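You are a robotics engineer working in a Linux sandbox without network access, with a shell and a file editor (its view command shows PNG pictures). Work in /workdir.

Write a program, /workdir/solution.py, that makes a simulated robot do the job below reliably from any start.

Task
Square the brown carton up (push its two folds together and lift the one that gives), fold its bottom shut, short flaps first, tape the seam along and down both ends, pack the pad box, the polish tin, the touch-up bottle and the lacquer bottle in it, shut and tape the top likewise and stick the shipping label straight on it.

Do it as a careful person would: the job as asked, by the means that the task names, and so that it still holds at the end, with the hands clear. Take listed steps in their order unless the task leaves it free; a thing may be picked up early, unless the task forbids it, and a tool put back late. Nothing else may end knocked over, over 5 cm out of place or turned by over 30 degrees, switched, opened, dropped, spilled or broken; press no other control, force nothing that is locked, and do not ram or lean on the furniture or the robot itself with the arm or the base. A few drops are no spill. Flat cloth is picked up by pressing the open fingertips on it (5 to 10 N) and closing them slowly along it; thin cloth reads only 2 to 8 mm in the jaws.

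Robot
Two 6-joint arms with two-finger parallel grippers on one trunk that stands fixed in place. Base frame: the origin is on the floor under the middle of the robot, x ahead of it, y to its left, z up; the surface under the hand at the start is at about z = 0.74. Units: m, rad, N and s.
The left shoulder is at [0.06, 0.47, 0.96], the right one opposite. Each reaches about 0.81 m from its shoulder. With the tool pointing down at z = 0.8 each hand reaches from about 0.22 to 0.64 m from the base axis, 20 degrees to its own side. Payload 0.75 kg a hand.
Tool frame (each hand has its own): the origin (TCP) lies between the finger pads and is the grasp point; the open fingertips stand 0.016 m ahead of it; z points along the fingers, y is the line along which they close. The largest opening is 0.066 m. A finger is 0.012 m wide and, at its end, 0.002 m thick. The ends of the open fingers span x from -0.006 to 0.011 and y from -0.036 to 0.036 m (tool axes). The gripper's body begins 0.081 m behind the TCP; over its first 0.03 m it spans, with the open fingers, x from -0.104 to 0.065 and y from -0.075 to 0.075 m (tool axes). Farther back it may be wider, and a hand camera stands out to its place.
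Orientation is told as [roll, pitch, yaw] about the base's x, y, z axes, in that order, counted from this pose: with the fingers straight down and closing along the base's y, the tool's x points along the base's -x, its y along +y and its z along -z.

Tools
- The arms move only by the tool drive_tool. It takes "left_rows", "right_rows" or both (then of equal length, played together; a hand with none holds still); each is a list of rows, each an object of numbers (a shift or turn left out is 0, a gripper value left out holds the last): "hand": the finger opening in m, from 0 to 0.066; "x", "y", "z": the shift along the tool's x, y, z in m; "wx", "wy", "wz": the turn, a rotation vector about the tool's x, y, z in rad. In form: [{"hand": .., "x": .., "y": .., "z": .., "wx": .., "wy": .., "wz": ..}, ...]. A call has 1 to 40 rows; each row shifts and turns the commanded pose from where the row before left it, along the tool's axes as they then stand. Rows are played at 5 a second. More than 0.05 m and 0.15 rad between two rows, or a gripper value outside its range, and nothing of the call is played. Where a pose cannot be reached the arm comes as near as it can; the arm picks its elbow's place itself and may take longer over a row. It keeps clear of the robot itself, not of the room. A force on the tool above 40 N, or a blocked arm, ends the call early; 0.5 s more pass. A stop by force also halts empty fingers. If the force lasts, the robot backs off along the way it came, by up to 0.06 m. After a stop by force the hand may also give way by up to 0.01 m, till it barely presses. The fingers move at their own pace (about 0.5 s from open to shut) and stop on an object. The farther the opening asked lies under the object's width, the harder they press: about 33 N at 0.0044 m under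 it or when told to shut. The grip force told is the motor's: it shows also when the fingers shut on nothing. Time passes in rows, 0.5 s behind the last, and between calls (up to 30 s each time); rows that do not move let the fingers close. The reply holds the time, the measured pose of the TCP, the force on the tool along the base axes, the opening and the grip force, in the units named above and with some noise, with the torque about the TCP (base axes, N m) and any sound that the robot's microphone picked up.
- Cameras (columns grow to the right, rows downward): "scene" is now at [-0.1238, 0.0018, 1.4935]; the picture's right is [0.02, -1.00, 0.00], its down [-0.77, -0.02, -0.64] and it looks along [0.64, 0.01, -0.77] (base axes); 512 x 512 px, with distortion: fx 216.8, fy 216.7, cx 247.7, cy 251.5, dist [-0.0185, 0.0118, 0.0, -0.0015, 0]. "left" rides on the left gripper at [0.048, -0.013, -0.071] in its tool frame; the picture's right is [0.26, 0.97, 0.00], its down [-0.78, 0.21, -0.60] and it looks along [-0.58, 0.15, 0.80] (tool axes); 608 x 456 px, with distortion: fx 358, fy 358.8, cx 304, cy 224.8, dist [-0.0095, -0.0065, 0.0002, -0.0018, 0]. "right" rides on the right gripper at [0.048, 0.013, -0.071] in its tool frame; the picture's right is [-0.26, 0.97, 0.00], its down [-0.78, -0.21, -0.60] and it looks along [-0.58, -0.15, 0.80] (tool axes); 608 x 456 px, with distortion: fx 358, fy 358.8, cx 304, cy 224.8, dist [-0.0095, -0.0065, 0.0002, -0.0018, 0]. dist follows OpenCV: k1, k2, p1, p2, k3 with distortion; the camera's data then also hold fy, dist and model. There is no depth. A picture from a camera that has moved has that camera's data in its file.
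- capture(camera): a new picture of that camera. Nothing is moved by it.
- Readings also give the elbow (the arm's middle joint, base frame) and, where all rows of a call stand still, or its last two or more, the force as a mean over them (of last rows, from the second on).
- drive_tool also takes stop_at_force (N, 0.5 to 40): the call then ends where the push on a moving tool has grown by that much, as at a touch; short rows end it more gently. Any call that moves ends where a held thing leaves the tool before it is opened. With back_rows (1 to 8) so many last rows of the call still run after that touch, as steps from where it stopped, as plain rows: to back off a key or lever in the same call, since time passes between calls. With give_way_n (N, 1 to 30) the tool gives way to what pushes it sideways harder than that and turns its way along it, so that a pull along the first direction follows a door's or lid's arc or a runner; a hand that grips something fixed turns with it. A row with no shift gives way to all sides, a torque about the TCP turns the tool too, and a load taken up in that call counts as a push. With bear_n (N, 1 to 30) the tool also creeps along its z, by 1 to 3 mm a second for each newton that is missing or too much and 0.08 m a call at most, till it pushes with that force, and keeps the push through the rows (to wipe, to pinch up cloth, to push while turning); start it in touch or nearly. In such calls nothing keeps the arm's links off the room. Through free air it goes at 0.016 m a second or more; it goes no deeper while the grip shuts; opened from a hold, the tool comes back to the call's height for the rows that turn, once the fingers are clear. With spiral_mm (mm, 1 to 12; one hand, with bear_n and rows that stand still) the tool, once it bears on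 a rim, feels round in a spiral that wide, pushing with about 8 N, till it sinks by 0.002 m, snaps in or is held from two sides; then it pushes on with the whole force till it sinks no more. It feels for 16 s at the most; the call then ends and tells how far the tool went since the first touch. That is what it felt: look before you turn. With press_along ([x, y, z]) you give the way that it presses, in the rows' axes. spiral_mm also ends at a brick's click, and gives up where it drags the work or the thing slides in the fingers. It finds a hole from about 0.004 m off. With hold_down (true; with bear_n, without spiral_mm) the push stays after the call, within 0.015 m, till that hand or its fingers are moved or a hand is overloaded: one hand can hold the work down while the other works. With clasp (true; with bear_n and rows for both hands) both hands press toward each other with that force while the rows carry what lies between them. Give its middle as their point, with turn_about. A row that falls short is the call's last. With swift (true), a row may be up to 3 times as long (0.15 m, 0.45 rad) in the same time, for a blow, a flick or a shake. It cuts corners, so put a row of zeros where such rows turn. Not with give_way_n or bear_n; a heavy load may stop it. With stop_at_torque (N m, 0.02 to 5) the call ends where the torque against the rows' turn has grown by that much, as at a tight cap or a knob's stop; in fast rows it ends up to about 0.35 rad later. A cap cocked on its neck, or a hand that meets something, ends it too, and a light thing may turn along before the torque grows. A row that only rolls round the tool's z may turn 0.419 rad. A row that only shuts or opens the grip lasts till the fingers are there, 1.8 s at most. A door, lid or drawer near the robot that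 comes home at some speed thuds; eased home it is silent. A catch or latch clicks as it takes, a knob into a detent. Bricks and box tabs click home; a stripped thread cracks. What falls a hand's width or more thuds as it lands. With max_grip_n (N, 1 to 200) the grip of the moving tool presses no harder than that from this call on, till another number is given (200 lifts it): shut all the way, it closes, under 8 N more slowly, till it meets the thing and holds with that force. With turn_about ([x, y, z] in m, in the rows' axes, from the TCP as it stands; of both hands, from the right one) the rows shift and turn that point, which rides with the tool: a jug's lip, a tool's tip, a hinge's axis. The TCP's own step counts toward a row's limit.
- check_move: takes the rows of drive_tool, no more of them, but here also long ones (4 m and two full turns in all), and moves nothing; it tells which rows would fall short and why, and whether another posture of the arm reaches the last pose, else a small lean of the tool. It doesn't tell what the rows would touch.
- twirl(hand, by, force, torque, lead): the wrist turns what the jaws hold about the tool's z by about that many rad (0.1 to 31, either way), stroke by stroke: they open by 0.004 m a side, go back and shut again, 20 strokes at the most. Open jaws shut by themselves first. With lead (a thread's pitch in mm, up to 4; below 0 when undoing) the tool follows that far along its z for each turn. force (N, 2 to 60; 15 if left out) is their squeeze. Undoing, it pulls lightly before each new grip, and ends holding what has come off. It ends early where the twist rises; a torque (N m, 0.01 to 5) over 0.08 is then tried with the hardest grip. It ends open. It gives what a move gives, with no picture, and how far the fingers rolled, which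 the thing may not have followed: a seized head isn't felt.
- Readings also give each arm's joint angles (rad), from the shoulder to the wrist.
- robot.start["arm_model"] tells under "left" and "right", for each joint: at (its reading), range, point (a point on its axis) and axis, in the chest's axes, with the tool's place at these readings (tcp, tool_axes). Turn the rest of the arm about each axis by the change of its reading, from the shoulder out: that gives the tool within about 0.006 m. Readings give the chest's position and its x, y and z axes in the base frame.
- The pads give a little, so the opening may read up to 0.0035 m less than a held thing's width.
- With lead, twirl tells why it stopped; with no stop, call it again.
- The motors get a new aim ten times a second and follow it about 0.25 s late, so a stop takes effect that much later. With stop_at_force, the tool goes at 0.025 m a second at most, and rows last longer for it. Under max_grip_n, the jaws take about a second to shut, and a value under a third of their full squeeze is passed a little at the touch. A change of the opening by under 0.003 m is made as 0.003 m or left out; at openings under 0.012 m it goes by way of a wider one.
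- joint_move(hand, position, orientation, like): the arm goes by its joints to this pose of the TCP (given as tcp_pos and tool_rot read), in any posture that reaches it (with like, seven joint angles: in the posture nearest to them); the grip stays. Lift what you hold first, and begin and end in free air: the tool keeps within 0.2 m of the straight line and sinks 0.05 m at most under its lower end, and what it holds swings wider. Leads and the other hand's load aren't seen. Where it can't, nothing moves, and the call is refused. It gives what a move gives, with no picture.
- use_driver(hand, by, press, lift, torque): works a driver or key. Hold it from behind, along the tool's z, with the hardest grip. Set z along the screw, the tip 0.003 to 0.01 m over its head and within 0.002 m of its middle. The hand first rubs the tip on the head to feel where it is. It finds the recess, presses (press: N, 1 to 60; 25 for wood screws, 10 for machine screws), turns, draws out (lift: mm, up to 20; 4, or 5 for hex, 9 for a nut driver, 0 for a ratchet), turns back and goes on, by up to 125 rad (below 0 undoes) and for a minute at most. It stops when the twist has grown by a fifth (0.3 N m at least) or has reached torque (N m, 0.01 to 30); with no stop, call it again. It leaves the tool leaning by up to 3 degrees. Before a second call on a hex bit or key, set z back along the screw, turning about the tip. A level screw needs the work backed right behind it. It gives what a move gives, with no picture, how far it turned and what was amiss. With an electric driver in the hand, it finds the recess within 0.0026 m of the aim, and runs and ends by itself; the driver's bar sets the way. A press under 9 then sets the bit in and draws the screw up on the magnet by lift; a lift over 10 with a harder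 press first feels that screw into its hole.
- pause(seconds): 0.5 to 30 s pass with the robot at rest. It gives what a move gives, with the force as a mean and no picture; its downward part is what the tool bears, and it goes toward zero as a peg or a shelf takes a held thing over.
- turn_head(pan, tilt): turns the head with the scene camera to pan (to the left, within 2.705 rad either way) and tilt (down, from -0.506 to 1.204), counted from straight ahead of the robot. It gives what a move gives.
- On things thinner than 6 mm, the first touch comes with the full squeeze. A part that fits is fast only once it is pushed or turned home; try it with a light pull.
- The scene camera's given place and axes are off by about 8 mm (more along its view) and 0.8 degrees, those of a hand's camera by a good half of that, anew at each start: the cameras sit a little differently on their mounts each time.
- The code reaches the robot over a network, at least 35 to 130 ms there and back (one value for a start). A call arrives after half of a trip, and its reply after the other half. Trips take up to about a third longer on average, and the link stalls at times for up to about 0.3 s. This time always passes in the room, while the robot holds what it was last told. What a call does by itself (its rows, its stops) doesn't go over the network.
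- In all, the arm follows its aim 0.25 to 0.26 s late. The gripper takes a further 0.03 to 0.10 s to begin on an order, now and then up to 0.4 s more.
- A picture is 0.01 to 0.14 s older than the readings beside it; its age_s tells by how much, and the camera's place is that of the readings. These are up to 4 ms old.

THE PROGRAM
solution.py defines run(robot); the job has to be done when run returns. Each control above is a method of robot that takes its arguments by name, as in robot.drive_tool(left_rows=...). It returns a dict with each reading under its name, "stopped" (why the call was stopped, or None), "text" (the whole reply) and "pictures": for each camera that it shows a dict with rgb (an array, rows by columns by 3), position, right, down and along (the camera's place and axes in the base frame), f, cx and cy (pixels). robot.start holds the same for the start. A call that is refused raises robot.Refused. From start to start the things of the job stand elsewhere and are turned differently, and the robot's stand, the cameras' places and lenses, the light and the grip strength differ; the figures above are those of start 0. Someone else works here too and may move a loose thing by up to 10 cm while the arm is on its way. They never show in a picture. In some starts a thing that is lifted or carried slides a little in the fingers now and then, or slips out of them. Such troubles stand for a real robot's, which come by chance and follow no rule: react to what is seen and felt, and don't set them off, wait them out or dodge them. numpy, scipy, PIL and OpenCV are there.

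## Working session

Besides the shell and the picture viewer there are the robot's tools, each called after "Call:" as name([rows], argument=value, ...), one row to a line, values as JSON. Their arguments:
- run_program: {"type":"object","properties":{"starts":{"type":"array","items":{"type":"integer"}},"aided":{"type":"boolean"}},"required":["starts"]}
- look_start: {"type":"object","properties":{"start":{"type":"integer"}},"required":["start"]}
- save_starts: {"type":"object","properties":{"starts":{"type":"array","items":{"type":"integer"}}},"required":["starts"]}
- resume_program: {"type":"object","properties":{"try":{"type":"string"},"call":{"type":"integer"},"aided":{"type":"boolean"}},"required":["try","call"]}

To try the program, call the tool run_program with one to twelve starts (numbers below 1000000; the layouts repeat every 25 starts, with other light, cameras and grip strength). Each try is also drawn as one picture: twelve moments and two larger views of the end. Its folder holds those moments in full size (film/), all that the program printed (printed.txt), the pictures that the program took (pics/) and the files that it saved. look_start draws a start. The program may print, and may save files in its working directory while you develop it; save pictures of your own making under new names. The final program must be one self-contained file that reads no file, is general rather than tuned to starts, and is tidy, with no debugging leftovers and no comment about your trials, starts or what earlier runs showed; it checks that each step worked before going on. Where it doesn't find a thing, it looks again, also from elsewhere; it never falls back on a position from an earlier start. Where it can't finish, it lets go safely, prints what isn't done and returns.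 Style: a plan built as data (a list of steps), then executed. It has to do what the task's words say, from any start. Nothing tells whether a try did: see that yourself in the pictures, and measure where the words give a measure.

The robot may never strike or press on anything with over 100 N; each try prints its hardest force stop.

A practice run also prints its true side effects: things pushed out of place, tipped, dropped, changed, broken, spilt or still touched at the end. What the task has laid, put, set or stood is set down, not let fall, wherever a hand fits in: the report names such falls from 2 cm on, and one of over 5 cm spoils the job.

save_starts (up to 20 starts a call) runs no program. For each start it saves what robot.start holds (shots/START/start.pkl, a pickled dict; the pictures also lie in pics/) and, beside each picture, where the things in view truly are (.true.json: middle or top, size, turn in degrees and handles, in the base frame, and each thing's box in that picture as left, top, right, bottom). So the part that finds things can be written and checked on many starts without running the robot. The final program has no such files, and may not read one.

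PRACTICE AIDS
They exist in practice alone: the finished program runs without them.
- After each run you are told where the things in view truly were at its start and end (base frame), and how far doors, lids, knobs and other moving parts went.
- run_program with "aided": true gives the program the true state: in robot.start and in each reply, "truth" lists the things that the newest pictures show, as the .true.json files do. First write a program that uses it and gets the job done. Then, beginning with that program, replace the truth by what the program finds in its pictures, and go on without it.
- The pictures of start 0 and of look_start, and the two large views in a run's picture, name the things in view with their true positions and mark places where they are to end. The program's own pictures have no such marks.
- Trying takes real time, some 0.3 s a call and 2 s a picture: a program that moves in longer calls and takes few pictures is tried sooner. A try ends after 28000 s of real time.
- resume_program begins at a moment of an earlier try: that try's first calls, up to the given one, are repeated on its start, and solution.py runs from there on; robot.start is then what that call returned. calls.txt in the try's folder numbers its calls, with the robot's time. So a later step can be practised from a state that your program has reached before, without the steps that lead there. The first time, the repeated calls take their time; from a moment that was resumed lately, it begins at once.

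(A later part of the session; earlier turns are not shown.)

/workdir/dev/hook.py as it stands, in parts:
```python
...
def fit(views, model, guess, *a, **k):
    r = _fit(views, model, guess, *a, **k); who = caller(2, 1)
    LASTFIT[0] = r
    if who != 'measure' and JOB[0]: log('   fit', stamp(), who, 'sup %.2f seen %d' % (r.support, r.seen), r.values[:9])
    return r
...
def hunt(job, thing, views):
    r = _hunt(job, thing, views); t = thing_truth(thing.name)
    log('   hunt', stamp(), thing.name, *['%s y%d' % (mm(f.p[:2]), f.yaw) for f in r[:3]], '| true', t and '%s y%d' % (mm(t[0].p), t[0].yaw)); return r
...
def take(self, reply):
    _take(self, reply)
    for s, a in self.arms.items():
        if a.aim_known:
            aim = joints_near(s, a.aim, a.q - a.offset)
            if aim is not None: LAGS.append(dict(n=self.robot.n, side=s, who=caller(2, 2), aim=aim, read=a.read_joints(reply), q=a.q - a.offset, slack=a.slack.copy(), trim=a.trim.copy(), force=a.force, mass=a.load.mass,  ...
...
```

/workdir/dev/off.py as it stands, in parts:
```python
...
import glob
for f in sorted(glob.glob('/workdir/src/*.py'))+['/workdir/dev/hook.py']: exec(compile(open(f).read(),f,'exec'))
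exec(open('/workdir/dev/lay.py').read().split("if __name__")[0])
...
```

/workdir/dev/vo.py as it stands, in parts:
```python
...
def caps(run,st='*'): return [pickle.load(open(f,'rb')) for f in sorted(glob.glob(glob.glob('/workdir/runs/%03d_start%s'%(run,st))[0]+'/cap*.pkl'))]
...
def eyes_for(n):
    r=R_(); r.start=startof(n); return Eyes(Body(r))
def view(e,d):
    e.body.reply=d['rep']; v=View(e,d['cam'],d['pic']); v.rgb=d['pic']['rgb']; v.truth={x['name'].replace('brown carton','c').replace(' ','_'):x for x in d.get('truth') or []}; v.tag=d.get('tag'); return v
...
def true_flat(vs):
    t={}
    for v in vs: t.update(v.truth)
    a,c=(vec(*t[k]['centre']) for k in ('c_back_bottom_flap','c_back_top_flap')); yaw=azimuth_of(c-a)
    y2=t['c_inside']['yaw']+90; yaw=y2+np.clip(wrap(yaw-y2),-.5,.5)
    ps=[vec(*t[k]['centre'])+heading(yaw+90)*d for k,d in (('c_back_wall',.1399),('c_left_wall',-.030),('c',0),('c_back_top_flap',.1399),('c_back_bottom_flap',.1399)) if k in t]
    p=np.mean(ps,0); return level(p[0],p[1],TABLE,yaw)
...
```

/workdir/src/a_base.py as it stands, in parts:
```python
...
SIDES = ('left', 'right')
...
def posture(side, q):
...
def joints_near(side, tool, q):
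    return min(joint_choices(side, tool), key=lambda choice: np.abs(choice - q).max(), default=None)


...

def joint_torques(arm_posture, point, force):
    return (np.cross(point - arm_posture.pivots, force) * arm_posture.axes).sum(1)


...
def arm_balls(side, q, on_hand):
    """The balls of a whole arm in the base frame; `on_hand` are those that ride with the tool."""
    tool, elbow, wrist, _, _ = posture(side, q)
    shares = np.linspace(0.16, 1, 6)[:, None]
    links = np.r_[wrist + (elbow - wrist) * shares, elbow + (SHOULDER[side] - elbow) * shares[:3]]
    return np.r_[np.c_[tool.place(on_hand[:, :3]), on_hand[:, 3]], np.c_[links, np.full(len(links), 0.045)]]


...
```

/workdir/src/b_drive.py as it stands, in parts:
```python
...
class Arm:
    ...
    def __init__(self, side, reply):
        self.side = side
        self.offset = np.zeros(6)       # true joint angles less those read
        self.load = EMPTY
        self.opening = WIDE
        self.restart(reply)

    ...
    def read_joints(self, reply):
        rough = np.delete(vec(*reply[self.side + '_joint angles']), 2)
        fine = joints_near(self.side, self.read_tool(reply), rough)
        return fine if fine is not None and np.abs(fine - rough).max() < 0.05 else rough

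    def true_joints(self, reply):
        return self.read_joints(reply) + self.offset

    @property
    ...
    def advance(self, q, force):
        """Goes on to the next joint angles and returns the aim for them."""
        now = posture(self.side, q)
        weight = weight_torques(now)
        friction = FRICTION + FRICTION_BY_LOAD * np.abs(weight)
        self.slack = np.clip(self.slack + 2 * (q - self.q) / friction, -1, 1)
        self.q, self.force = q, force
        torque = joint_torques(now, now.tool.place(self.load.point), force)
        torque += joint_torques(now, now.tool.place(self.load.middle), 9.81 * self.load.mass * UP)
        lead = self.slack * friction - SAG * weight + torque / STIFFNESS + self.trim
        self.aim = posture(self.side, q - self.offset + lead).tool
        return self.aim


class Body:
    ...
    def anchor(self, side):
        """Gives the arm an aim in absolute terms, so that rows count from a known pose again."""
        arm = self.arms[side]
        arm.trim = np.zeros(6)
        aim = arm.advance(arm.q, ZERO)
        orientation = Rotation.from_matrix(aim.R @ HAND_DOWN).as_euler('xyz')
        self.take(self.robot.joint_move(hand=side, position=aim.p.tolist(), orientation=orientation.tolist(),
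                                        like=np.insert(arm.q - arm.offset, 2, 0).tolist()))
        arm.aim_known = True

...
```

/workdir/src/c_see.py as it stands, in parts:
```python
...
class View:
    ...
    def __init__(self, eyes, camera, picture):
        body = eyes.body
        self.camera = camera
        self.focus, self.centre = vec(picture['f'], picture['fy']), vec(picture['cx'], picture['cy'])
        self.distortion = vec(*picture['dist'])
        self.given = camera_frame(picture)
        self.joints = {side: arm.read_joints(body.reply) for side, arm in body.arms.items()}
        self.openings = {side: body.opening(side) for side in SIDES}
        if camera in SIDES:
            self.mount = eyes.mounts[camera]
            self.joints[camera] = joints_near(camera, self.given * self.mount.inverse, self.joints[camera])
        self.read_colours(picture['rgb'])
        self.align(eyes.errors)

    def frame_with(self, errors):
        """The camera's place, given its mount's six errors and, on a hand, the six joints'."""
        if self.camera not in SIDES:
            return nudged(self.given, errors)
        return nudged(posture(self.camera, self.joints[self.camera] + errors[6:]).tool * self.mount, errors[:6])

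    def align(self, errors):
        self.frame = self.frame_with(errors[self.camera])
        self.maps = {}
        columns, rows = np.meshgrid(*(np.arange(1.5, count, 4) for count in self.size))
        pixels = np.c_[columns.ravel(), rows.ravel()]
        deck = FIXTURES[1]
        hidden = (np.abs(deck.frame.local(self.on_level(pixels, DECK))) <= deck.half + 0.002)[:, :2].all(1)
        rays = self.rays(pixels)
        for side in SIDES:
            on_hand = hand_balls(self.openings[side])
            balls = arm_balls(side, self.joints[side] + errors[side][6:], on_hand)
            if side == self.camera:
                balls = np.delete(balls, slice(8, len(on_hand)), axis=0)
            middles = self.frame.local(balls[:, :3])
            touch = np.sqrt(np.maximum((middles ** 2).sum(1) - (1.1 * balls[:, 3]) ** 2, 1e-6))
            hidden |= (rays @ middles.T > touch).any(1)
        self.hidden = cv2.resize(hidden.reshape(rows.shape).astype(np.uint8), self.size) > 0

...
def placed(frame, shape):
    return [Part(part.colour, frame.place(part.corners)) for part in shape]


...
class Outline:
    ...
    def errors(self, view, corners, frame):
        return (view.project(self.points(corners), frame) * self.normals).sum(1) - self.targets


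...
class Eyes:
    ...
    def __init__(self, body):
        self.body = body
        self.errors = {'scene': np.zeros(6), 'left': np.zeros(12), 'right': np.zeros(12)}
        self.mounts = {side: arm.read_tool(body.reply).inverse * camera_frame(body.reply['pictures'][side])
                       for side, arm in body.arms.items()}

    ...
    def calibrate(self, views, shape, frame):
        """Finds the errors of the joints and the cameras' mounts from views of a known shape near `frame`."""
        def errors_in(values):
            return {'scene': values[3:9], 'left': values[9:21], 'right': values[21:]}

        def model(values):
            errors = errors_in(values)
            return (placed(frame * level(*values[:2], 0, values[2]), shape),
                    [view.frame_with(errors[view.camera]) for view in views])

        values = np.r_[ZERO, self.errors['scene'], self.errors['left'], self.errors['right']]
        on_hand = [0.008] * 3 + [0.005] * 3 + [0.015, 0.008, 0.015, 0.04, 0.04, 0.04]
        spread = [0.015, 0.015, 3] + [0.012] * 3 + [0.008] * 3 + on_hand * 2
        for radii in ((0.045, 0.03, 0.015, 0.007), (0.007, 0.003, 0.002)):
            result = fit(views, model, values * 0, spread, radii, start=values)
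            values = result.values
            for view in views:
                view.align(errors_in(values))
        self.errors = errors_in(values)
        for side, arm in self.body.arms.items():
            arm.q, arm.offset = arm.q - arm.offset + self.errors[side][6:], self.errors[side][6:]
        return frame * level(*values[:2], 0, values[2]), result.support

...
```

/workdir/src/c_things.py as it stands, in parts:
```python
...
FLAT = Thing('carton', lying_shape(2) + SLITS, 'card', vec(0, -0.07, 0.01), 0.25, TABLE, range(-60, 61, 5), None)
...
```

```bash
cd /workdir && cat dev/vo.py dev/perview.py; ls dev; ls runs | tail -20
```

```text
# offline vision harness: exec after src
import glob,pickle,sys,time,os
for f in sorted(glob.glob('/workdir/src/*.py')): exec(compile(open(f).read(),f,'exec'))
np.set_printoptions(suppress=True,linewidth=200,precision=4)
def caps(run,st='*'): return [pickle.load(open(f,'rb')) for f in sorted(glob.glob(glob.glob('/workdir/runs/%03d_start%s'%(run,st))[0]+'/cap*.pkl'))]
def startof(n): return pickle.load(open('/workdir/shots/%d/start.pkl'%n,'rb'))
class R_: pass
def eyes_for(n):
    r=R_(); r.start=startof(n); return Eyes(Body(r))
def view(e,d):
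    e.body.reply=d['rep']; v=View(e,d['cam'],d['pic']); v.rgb=d['pic']['rgb']; v.truth={x['name'].replace('brown carton','c').replace(' ','_'):x for x in d.get('truth') or []}; v.tag=d.get('tag'); return v
def shot(n):
    e=eyes_for(n); s=e.body.reply; import json
    t=json.load(open(glob.glob('/workdir/shots/%d/pics/*scene.true.json'%n)[0]))
    return e,view(e,dict(rep=s,cam='scene',pic=s['pictures']['scene'],truth=t if isinstance(t,list) else t['things']))
def zoom(v,p,r=60,size=300,draw=None,img=None):
    u=v.project(np.array([p],float))[0]; k=size/(2*r); M=np.array([[k,0,size/2-k*u[0]],[0,k,size/2-k*u[1]]])
    im=cv2.warpAffine(np.ascontiguousarray(v.rgb[:,:,::-1]) if img is None else img,M,(size,size),flags=cv2.INTER_CUBIC)
    if im.ndim==2: im=cv2.cvtColor((im*255).clip(0,255).astype(np.uint8),cv2.COLOR_GRAY2BGR)
    for pts,col in draw or []:
        for q in pts: cv2.circle(im,tuple(int(x) for x in np.round((M@np.r_[q,1])*8)),8,col,-1,cv2.LINE_AA,3)
    return im
def sheet(ims,cols):
    ims=list(ims)
    while len(ims)%cols: ims.append(ims[0]*0)
    cv2.imwrite('/tmp/m.png',np.vstack([np.hstack(ims[i:i+cols]) for i in range(0,len(ims),cols)]))
def true_flat(vs):
    t={}
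    for v in vs: t.update(v.truth)
    a,c=(vec(*t[k]['centre']) for k in ('c_back_bottom_flap','c_back_top_flap')); yaw=azimuth_of(c-a)
    y2=t['c_inside']['yaw']+90; yaw=y2+np.clip(wrap(yaw-y2),-.5,.5)
    ps=[vec(*t[k]['centre'])+heading(yaw+90)*d for k,d in (('c_back_wall',.1399),('c_left_wall',-.030),('c',0),('c_back_top_flap',.1399),('c_back_bottom_flap',.1399)) if k in t]
    p=np.mean(ps,0); return level(p[0],p[1],TABLE,yaw)
def outl(v,shape,r=2):
    o=Outline(v,shape,v.frame,4); c=corners_of(shape); u=v.project(o.points(c)); vis=np.isfinite(v.sample(o.colours,u[:,None])[:,0]); o.match(v,u,r); m=v.project(o.points(c)); return [(u[vis],(0,0,255)),(m-o.normals*o.errors(v,c,v.frame)[:,None],(0,255,0))]
def whole(v,draw,sc=.5):
    im=np.ascontiguousarray(v.rgb[:,:,::-1]).copy(); im[v.hidden]=im[v.hidden]//2+np.array([60,0,0],np.uint8)
    for pts,col in draw:
        for q in pts: cv2.circle(im,tuple(int(x) for x in np.round(q*8)),12,col,-1,cv2.LINE_AA,3)
    if v.camera=='scene': im=cv2.resize(im[130:358,96:400],(608,456))
    return cv2.resize(im,None,fx=sc,fy=sc,interpolation=cv2.INTER_AREA)
def rectify(v,frame,xs,ys,res,grid=.01):
    X,Y=np.meshgrid(np.arange(*xs,res),np.arange(ys[1],ys[0],-res)); u=v.project(frame.place(np.stack([X,Y,0*X],-1))).astype(np.float32)
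    im=cv2.remap(np.ascontiguousarray(v.rgb[:,:,::-1]),u,None,cv2.INTER_CUBIC)
    for x in np.arange(math.ceil(xs[0]/grid),xs[1]/grid):
        for y in np.arange(math.ceil(ys[0]/grid),ys[1]/grid): cv2.circle(im,(round((x*grid-xs[0])/res),round((ys[1]-y*grid)/res)),1,(255,0,0) if x==0 or y==0 else (0,200,255),-1)
    return im
def calibrated(run,st):
    e=eyes_for(st); C=caps(run,st); vs=[view(e,d) for d in C]; cal=[v for v in vs if v.tag in('cal','first','second')]; f,r=e.calibrate(cal,FLAT.shape,true_flat(cal))
    for v in vs: v.align(e.errors)
    return e,vs
def true_frame(t,name):
    x=t[name.replace(' ','_')]
    if 'gun' in name: return level(*x['centre'],x['yaw'])*level(.1415,-.0505,0,0)
    if 'label' in name: return level(*x['centre'],x['yaw']+90)
    return level(*x['centre'][:2],TABLE,x['yaw'])
exec(open('/workdir/dev/vo.py').read())
def perview(run,st):
    e=eyes_for(st); C=caps(run,st); vs=[view(e,d) for d in C if 'circle' in d['tag']]
    T=true_flat(vs); sh=placed(T,FLAT.shape); out=[]
    e.calibrate(vs,FLAT.shape,T); e.calibrate(vs,FLAT.shape,T)
    for v in vs:
        base=v.frame; best=None
        for radii in ((.03,.015,.007,.004,.002,.002),(.06,.045,.03,.015,.007,.004,.002,.002)):
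            r=fit([v],lambda x:(sh,[nudged(base,x)]),np.zeros(6),[.1]*3+[.03]*3,radii)
            if best is None or r.support>best.support: best=r
        out.append(dict(side=v.camera,q=v.joints[v.camera],cam=nudged(base,best.values),mount=v.mount,sup=best.support,seen=best.seen,doubt=best.doubt))
    return out
if __name__=='__main__':
    for a in sys.argv[1:]:
        run,st=map(int,a.split(':')); pickle.dump([{k:(tuple(x) if isinstance(x,Frame) else x) for k,x in d.items()} for d in perview(run,st)],open('/workdir/dev/pv_%d_%d.pkl'%(run,st),'wb'))
base0.py
box.py
cal.py
cal2.py
col.py
crop.py
dry.py
exp.py
hook.py
hook_old.py
kin.py
lag.py
lay.py
leaf.pkl
lid.py
mont.py
mot0.py
mot1.py
off.py
perview.py
pv_71_7.pkl
pv_75_0.pkl
pv_75_10.pkl
pv_75_18.pkl
pv_75_22.pkl
pv_75_3.pkl
pv_76_10.pkl
pv_77_10.pkl
pv_77_18.pkl
pv_77_7.pkl
sc.py
sim.py
sq.py
vis0.py
vo.py
069_start18
069_start21
069_start3
069_start7
070_start3
071_start0
071_start3
071_start7
072_start3
073_start7
074_start7
075_start0
075_start10
075_start18
075_start22
075_start3
076_start10
077_start10
077_start18
077_start7
```

```bash
cd /workdir && cp -r src src_077 && python - <<'EOF'
import re
def sub(path, old, new, count=1):
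    s = open(path).read(); assert s.count(old) >= 1, (path, old); open(path, 'w').write(s.replace(old, new) if count == 0 else s.replace(old, new, count))
sub('src/a_base.py', '''def joint_torques(''', '''def misreading(side, read):
    """What the true joint angles exceed those read by, for a unit of each of an arm's nine errors.

    These are an angle at each joint and a shift of the whole hand.
    """
    tool, _, _, pivots, axes = posture(side, read)
    motion = np.c_[np.cross(axes, tool.p - pivots), axes]
    return np.c_[np.eye(6), np.linalg.solve(motion @ motion.T + 1e-4 * np.eye(6), motion[:, :3])]


def joint_torques(''')
sub('src/b_drive.py', "self.offset = np.zeros(6)       # true joint angles less those read", "self.errors = np.zeros(9)       # of its readings")
sub('src/b_drive.py', '''    def true_joints(self, reply):
        return self.read_joints(reply) + self.offset
''', '''    def as_true(self, read):
        return read + misreading(self.side, read) @ self.errors

    def as_read(self, q):
        read = q - self.errors[:6]
        for _ in range(2):
            read = q - misreading(self.side, read) @ self.errors
        return read

    def true_joints(self, reply):
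        return self.as_true(self.read_joints(reply))
''')
sub('src/b_drive.py', "q - self.offset + lead", "self.as_read(q) + lead")
sub('src/b_drive.py', "np.insert(arm.q - arm.offset, 2, 0)", "np.insert(arm.as_read(arm.q), 2, 0)")
sub('src/c_see.py', '''self.joints[camera] = joints_near(camera, self.given * self.mount.inverse, self.joints[camera])
''', '''self.joints[camera] = joints_near(camera, self.given * self.mount.inverse, self.joints[camera])
        self.misreadings = {side: misreading(side, q) for side, q in self.joints.items()}
''')
sub('src/c_see.py', '''    def frame_with(self, errors):
        """The camera's place, given its mount's six errors and, on a hand, the six joints'."""''', '''    def joints_with(self, side, errors):
        return self.joints[side] + self.misreadings[side] @ errors[6:]

    def frame_with(self, errors):
        """The camera's place, given its mount's six errors and, on a hand, the arm's nine."""''')
sub('src/c_see.py', "posture(self.camera, self.joints[self.camera] + errors[6:])", "posture(self.camera, self.joints_with(self.camera, errors))")
sub('src/c_see.py', "arm_balls(side, self.joints[side] + errors[side][6:], on_hand)", "arm_balls(side, self.joints_with(side, errors[side]), on_hand)")
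sub('src/c_see.py', "'left': np.zeros(12), 'right': np.zeros(12)", "'left': np.zeros(15), 'right': np.zeros(15)")
sub('src/c_see.py', "'left': values[9:21], 'right': values[21:]", "'left': values[9:24], 'right': values[24:]")
sub('src/c_see.py', "[0.015, 0.008, 0.015, 0.04, 0.04, 0.04]", "[0.03, 0.01, 0.02, 0.08, 0.08, 0.08] + [0.008, 0.008, 0.004]")
sub('src/c_see.py', '''            arm.q, arm.offset = arm.q - arm.offset + self.errors[side][6:], self.errors[side][6:]
''', '''            read, arm.errors = arm.as_read(arm.q), self.errors[side][6:]
            arm.q = arm.as_true(read)
''')
sub('dev/hook.py', 'a.q - a.offset', 'a.as_read(a.q)', 0)
EOF
cat > /tmp/tc.py <<'EOF'
exec(open('/workdir/dev/vo.py').read())
import inspect as I
def test(a):
    run,st=map(int,a.split(':')); e=eyes_for(st); C=caps(run,st)
    C=[d for d in C if 'circle' in d['tag'] or 'find_flat' in d['tag']]
    sc=[d for d in C if d['cam']=='scene'][:1]
    h=[[d for d in C if d['cam']==s and view(e,d).joints[s][2]>.75][:12] for s in SIDES]
    vs=[view(e,d) for d in sc+h[0]+h[1]]
    class J: body=e.body
    g=hunt(J,FLAT,vs[:1])[0]; T=true_flat(vs); t=time.process_time()
    f,sup=e.calibrate(vs,FLAT.shape,g); t=time.process_time()-t
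    per=[fit([v],lambda x:(placed(f,FLAT.shape),[v.frame]),[0],[1],(.003,)).support for v in vs]
    return '%s n=%d sup %.2f cpu %.0f guess %s err %s y%.1f\n   L %s %s R %s %s\n   %s'%(a,len(vs),sup,t,((g.p-T.p)*1e3).round(),((f.p-T.p)*1e3).round(),f.yaw-T.yaw,np.degrees(e.errors['left'][6:12]).round(1),(e.errors['left'][12:]*1e3).round(),np.degrees(e.errors['right'][6:12]).round(1),(e.errors['right'][12:]*1e3).round(),np.round(per,1))
from multiprocessing import Pool
with Pool(2) as p:
    for r in p.imap(test,sys.argv[1:]): print(r,flush=True)
EOF
export OMP_NUM_THREADS=1 OPENBLAS_NUM_THREADS=1; time python /tmp/tc.py 75:10 76:10 77:10 71:7 75:0 75:3 75:18 75:22
```

```text
75:10 n=25 sup 0.83 cpu 3 guess [4. 4. 0.] err [ 5. -9.  0.] y-0.7
   L [ 0.2 -0.1 -0.   1.5  0.5 -2.9] [10. -5. -3.] R [-2.9 -1.2  0.4  9.9 -2.1 -0.6] [ -2. -16.  -2.]
   [1.  0.9 1.  1.  0.9 0.8 0.6 0.9 0.9 0.8 0.9 0.9 0.6 0.8 0.9 1.  0.9 0.8 0.8 0.1 0.8 1.  0.7 1.  0.8]
76:10 n=12 sup 0.90 cpu 2 guess [-24. -31.   0.] err [-24.   2.   0.] y2.7
   L [ 0.  0.  0. -0. -0. -0.] [-0.  0. -0.] R [ 0.3 -0.8  0.7 10.2 -2.8 -0.9] [  5. -20.   2.]
   [1.  1.  1.  0.1 0.9 0.9 1.  1.  1.  0.9 0.9 0.9]
77:10 n=14 sup 0.89 cpu 2 guess [4. 5. 0.] err [-10.   7.   0.] y0.4
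   L [-0.8 -0.1  0.   1.4  0.4 -2.7] [-10.   6.  -1.] R [-2.5  0.1  0.7 -0.8 -4.3  5.1] [ 1. -6. -1.]
   [0.9 0.9 0.9 0.9 0.9 1.  0.9 0.8 1.  1.  0.9 0.8 0.9 0.1]
71:7 n=20 sup 0.90 cpu 2 guess [2. 7. 0.] err [-2.  5.  0.] y0.5
   L [ 0.2  0.  -0.2 -2.4 -1.7  4.8] [-12.   1.  -3.] R [ 0.2 -0.4  0.3  0.6  0.1 -0.9] [ 4.  3. -3.]
   [1.  1.  0.9 0.9 1.  1.  0.9 0.8 0.8 0.9 1.  0.9 0.8 0.8 1.  1.  0.9 0.9 1.  0.8]
75:0 n=20 sup 0.94 cpu 2 guess [19. 21.  0.] err [-3.  1.  0.] y-0.3
   L [ 0.8  0.1 -0.1 -1.   2.4 -1.9] [ 7.  2. -2.] R [-1.2  0.1  0.1  2.4 -0.6 -2.4] [-8.  1.  1.]
   [1.  1.  1.  1.  1.  0.9 1.  1.  1.  1.  0.9 0.9 0.9 1.  0.9 0.9 0.9 1.  0.9 0.9]
75:3 n=18 sup 0.96 cpu 2 guess [36. -5.  0.] err [2. 6. 0.] y0.3
   L [-0.6  0.   0.3  1.5 -1.2 -0.7] [-0.  7.  1.] R [ 0.7 -0.1 -0.3  0.1  0.2  1.9] [ 9.  3. -2.]
   [1.  1.  0.9 1.  0.9 0.9 1.  1.  1.  1.  1.  1.  1.  0.9 1.  1.  1.  0.9]
75:18 n=19 sup 0.95 cpu 2 guess [ 2. -2.  0.] err [ 0. -1.  0.] y-0.1
   L [-0.4 -0.   0.1  1.8 -2.5 -1.7] [-6.  2.  0.] R [-0.4  0.4 -0.2 -0.5 -2.9  3.7] [-13.   2.   1.]
   [1.  1.  1.  1.  1.  0.9 1.  0.9 1.  1.  1.  1.  1.  1.  0.8 1.  1.  1.  1. ]
75:22 n=18 sup 0.94 cpu 2 guess [ 3. 10.  0.] err [-6.  4.  0.] y0.7
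   L [-0.2 -0.3  0.2 -0.1 -0.3  1.3] [-8.  1. -1.] R [ 0.9  0.3 -0.1 -1.7 -1.6 -0.6] [-7.  1.  1.]
   [1.  1.  0.9 1.  1.  0.9 1.  1.  0.9 1.  1.  1.  0.8 1.  1.  1.  0.8 1. ]
real	0m16.228s
user	0m26.349s
sys	0m0.978s
```

```bash
cd /workdir && cat > /tmp/tc2.py <<'EOF'
exec(open('/workdir/dev/vo.py').read())
def test(a):
    run,st=map(int,a.split(':')); e=eyes_for(st); C=caps(run,st)
    C=[d for d in C if 'circle' in d['tag'] or 'find_flat' in d['tag']]
    sc=[d for d in C if d['cam']=='scene'][:1]
    h=[[d for d in C if d['cam']==s and view(e,d).joints[s][2]>.75][:12] for s in SIDES]
    vs=[view(e,d) for d in sc+h[0]+h[1]]
    class J: body=e.body
    g=hunt(J,FLAT,vs[:1])[0]; T=true_flat(vs)
    f,sup=e.calibrate(vs,FLAT.shape,g); good={k:v.copy() for k,v in e.errors.items()}; rng=np.random.default_rng(1); o=[]
    for k in range(6):
        e.errors={k:v.copy() for k,v in good.items()}; e.errors['scene']*=0
        for s in SIDES: e.errors[s][6:]+=rng.normal(0,1,9)*np.r_[np.radians([2,.5,.7,6,6,6]),.01,.01,.002]
        f2,sup2=e.calibrate(vs,FLAT.shape,g); o.append('%.2f'%sup2)
    return '%s sup %.2f | %s'%(a,sup,' '.join(o))
from multiprocessing import Pool
with Pool(2) as p:
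    for r in p.imap(test,sys.argv[1:]): print(r,flush=True)
EOF
export OMP_NUM_THREADS=1 OPENBLAS_NUM_THREADS=1; time python /tmp/tc2.py 75:10 71:7 75:0 75:3 75:18 75:22
sed -i 's/for radii in ((0.045, 0.03, 0.015, 0.007), (0.007, 0.003, 0.002)):/for radii in ((0.09, 0.06, 0.045, 0.03), (0.045, 0.03, 0.015, 0.007), (0.015, 0.007, 0.003, 0.002)):/' src/c_see.py;  time python /tmp/tc2.py 75:10 71:7 75:0 75:3 75:18 75:22
```

```text
75:10 sup 0.83 | 0.83 0.56 0.83 0.83 0.83 0.83
71:7 sup 0.90 | 0.90 0.90 0.90 0.90 0.90 0.90
75:0 sup 0.94 | 0.94 0.94 0.60 0.94 0.94 0.94
75:3 sup 0.96 | 0.96 0.96 0.96 0.96 0.96 0.96
75:18 sup 0.95 | 0.95 0.62 0.95 0.95 0.95 0.95
75:22 sup 0.94 | 0.94 0.94 0.94 0.94 0.94 0.94
75:10 sup 0.83 | 0.83 0.83 0.83 0.83 0.83 0.83
71:7 sup 0.90 | 0.90 0.90 0.90 0.90 0.90 0.90
75:0 sup 0.94 | 0.94 0.94 0.94 0.94 0.94 0.94
75:3 sup 0.96 | 0.96 0.96 0.96 0.96 0.96 0.96
75:18 sup 0.95 | 0.95 0.95 0.95 0.95 0.95 0.95
75:22 sup 0.94 | 0.94 0.94 0.94 0.94 0.94 0.94
real	1m2.830s
user	1m56.451s
sys	0m1.020s

real	1m34.689s
user	2m58.606s
sys	0m0.612s
```

```bash
cd /workdir && grep -h "look_at_carton sup" runs/071_start7/log.txt runs/075_start18/log.txt runs/075_start3/log.txt | awk '{print $6}' | tr '\n' ' '; echo; grep -E "fit .*look_at_carton|LOOK|##|FAIL" runs/075_start3/log.txt | tail -32 | cut -c1-200
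```

```text
0.97 0.97 0.93 0.94 0.96 0.84 0.85 0.81 0.82 0.84 0.81 0.84 0.92 0.83 0.88 0.90 0.91 0.92 0.88 0.78 0.85 0.88 0.86 0.88 0.87 0.85 0.89 0.91 0.91 0.89 0.87 0.86 0.83 0.86 0.85 0.88 0.92 0.84 0.79 0.89 0.87 0.89 0.86 0.76 0.82 0.80 0.75 0.77 0.73 0.76 0.86 0.99 0.92 0.93 0.93 0.91 0.91 0.91 0.83 0.82 0.79 0.06 0.74 0.72 0.10 0.74 0.63 0.62 0.60 0.26 0.24 0.23 
   LOOK #257 c72 (369 -57 740) y0.4 [92] | true lw=92 mid(366 -53 814) c(367 -56 742) y-89 t0
## stand it up #257 c72 t=490
   fit #261 c75 look_at_carton sup 0.91 seen 516 [-0.    -0.     0.107 92.408]
   LOOK #261 c75 (368 -57 740) y0.5 [92] | true lw=92 mid(366 -53 814) c(367 -56 742) y-89 t0
   fit #272 c81 look_at_carton sup 0.91 seen 682 [-0.001 -0.001  1.056 87.432  0.041  0.3    1.38   0.931]
   LOOK #272 c81 (361 -41 912) y91.1 [87  0  0  1  1] | true lw=87 mid(360 -39 861) c(287 -38 861) y-89 t90
## spread the bottom's long flaps #272 c81 t=521
   fit #276 c84 look_at_carton sup 0.91 seen 672 [ 0.    -0.    -0.023 87.416 -0.035  0.211  1.568  0.763]
   LOOK #276 c84 (361 -41 912) y91.0 [87  0  0  2  1] | true lw=87 mid(360 -39 861) c(287 -38 861) y-89 t90
   fit #285 c90 look_at_carton sup 0.83 seen 715 [ 0.002 -0.001  0.348 88.773  1.482  0.317 -0.212  1.642]
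   LOOK #285 c90 (344 12 912) y41.3 [89  1  0  0  2] | true lw=88 mid(341 13 861) c(295 68 861) y-138 t90
   fit #301 c96 look_at_carton sup 0.82 seen 858 [ -0.     -0.001   1.017  86.893   1.997 -46.027  -0.107 -45.865]
   LOOK #301 c96 (340 15 912) y42.4 [ 87   2 -46   0 -46] | true fb=-45 kb=-46 lw=86 mid(338 16 861) c(292 72 861) y-137 t90
## fold the bottom's short flaps #301 c96 t=567
   fit #305 c99 look_at_carton sup 0.79 seen 844 [ -0.     -0.      0.108  86.869   1.675 -46.111  -0.078 -45.224]
   LOOK #305 c99 (340 14 912) y42.5 [ 87   2 -46   0 -45] | true fb=-45 kb=-46 lw=86 mid(338 16 861) c(292 72 861) y-137 t90
   fit #320 c105 look_at_carton sup 0.06 seen 718 [ -0.001   0.001  -0.472  84.709  90.    -33.016  90.    -43.724]
   fit #320 c105 look_at_carton sup 0.74 seen 722 [ -0.005  -0.001  11.902  61.112 100.642 -64.065  88.315 -42.599]
   LOOK #320 c105 (362 42 912) y102.4 [ 61 101 -64  88 -43] | true fb=-65 kb=-46 lw=60 mid(362 44 861) c(293 63 861) y-77 t90
   FAIL #320 c105 the short flaps do not stay down @ fold_short_flaps
   fit #326 c108 look_at_carton sup 0.72 seen 667 [ -0.     -0.     -0.034  60.894 108.045 -63.926  86.58  -43.669]
   LOOK #326 c108 (363 41 912) y102.3 [ 61 108 -64  87 -44] | true fb=-65 kb=-46 lw=60 mid(362 44 861) c(293 63 861) y-77 t90
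   fit #341 c114 look_at_carton sup 0.10 seen 633 [ -0.005   0.008  -1.04   61.556  90.596 -50.817  88.377 -22.427]
   fit #341 c114 look_at_carton sup 0.74 seen 631 [ -0.014  -0.002  -0.928  73.943  86.844 -65.892  70.823 -44.82 ]
   fit #345 c117 look_at_carton sup 0.63 seen 690 [ -0.      0.     -0.061  74.285  85.628 -64.509  65.19  -45.059]
   fit #345 c117 look_at_carton sup 0.62 seen 703 [ -0.015   0.004  -0.064  74.288 108.045 -64.421  82.504 -45.119]
   fit #345 c117 look_at_carton sup 0.60 seen 707 [  0.015  -0.004  -0.073  74.35   85.617 -64.329  86.299 -45.065]
   fit #345 c117 look_at_carton sup 0.26 seen 638 [ -0.003  -0.001  11.297  82.546  95.827  -0.843  89.877 -23.841]
   fit #345 c117 look_at_carton sup 0.24 seen 563 [-0.003 -0.001  2.888 82.451 90.    34.381 90.792 38.404]
   fit #345 c117 look_at_carton sup 0.23 seen 605 [-0.003 -0.001  3.532 82.398 90.    88.641 90.089 79.006]
   LOOK #345 c117 (387 -19 912) y149.4 [ 74  86 -65  65 -45] | true fb=-64 kb=-46 lw=74 mid(384 -18 861) c(334 -68 861) y-30 t90
   FAIL #345 c117 the short flaps do not stay down @ fold_short_flaps
```

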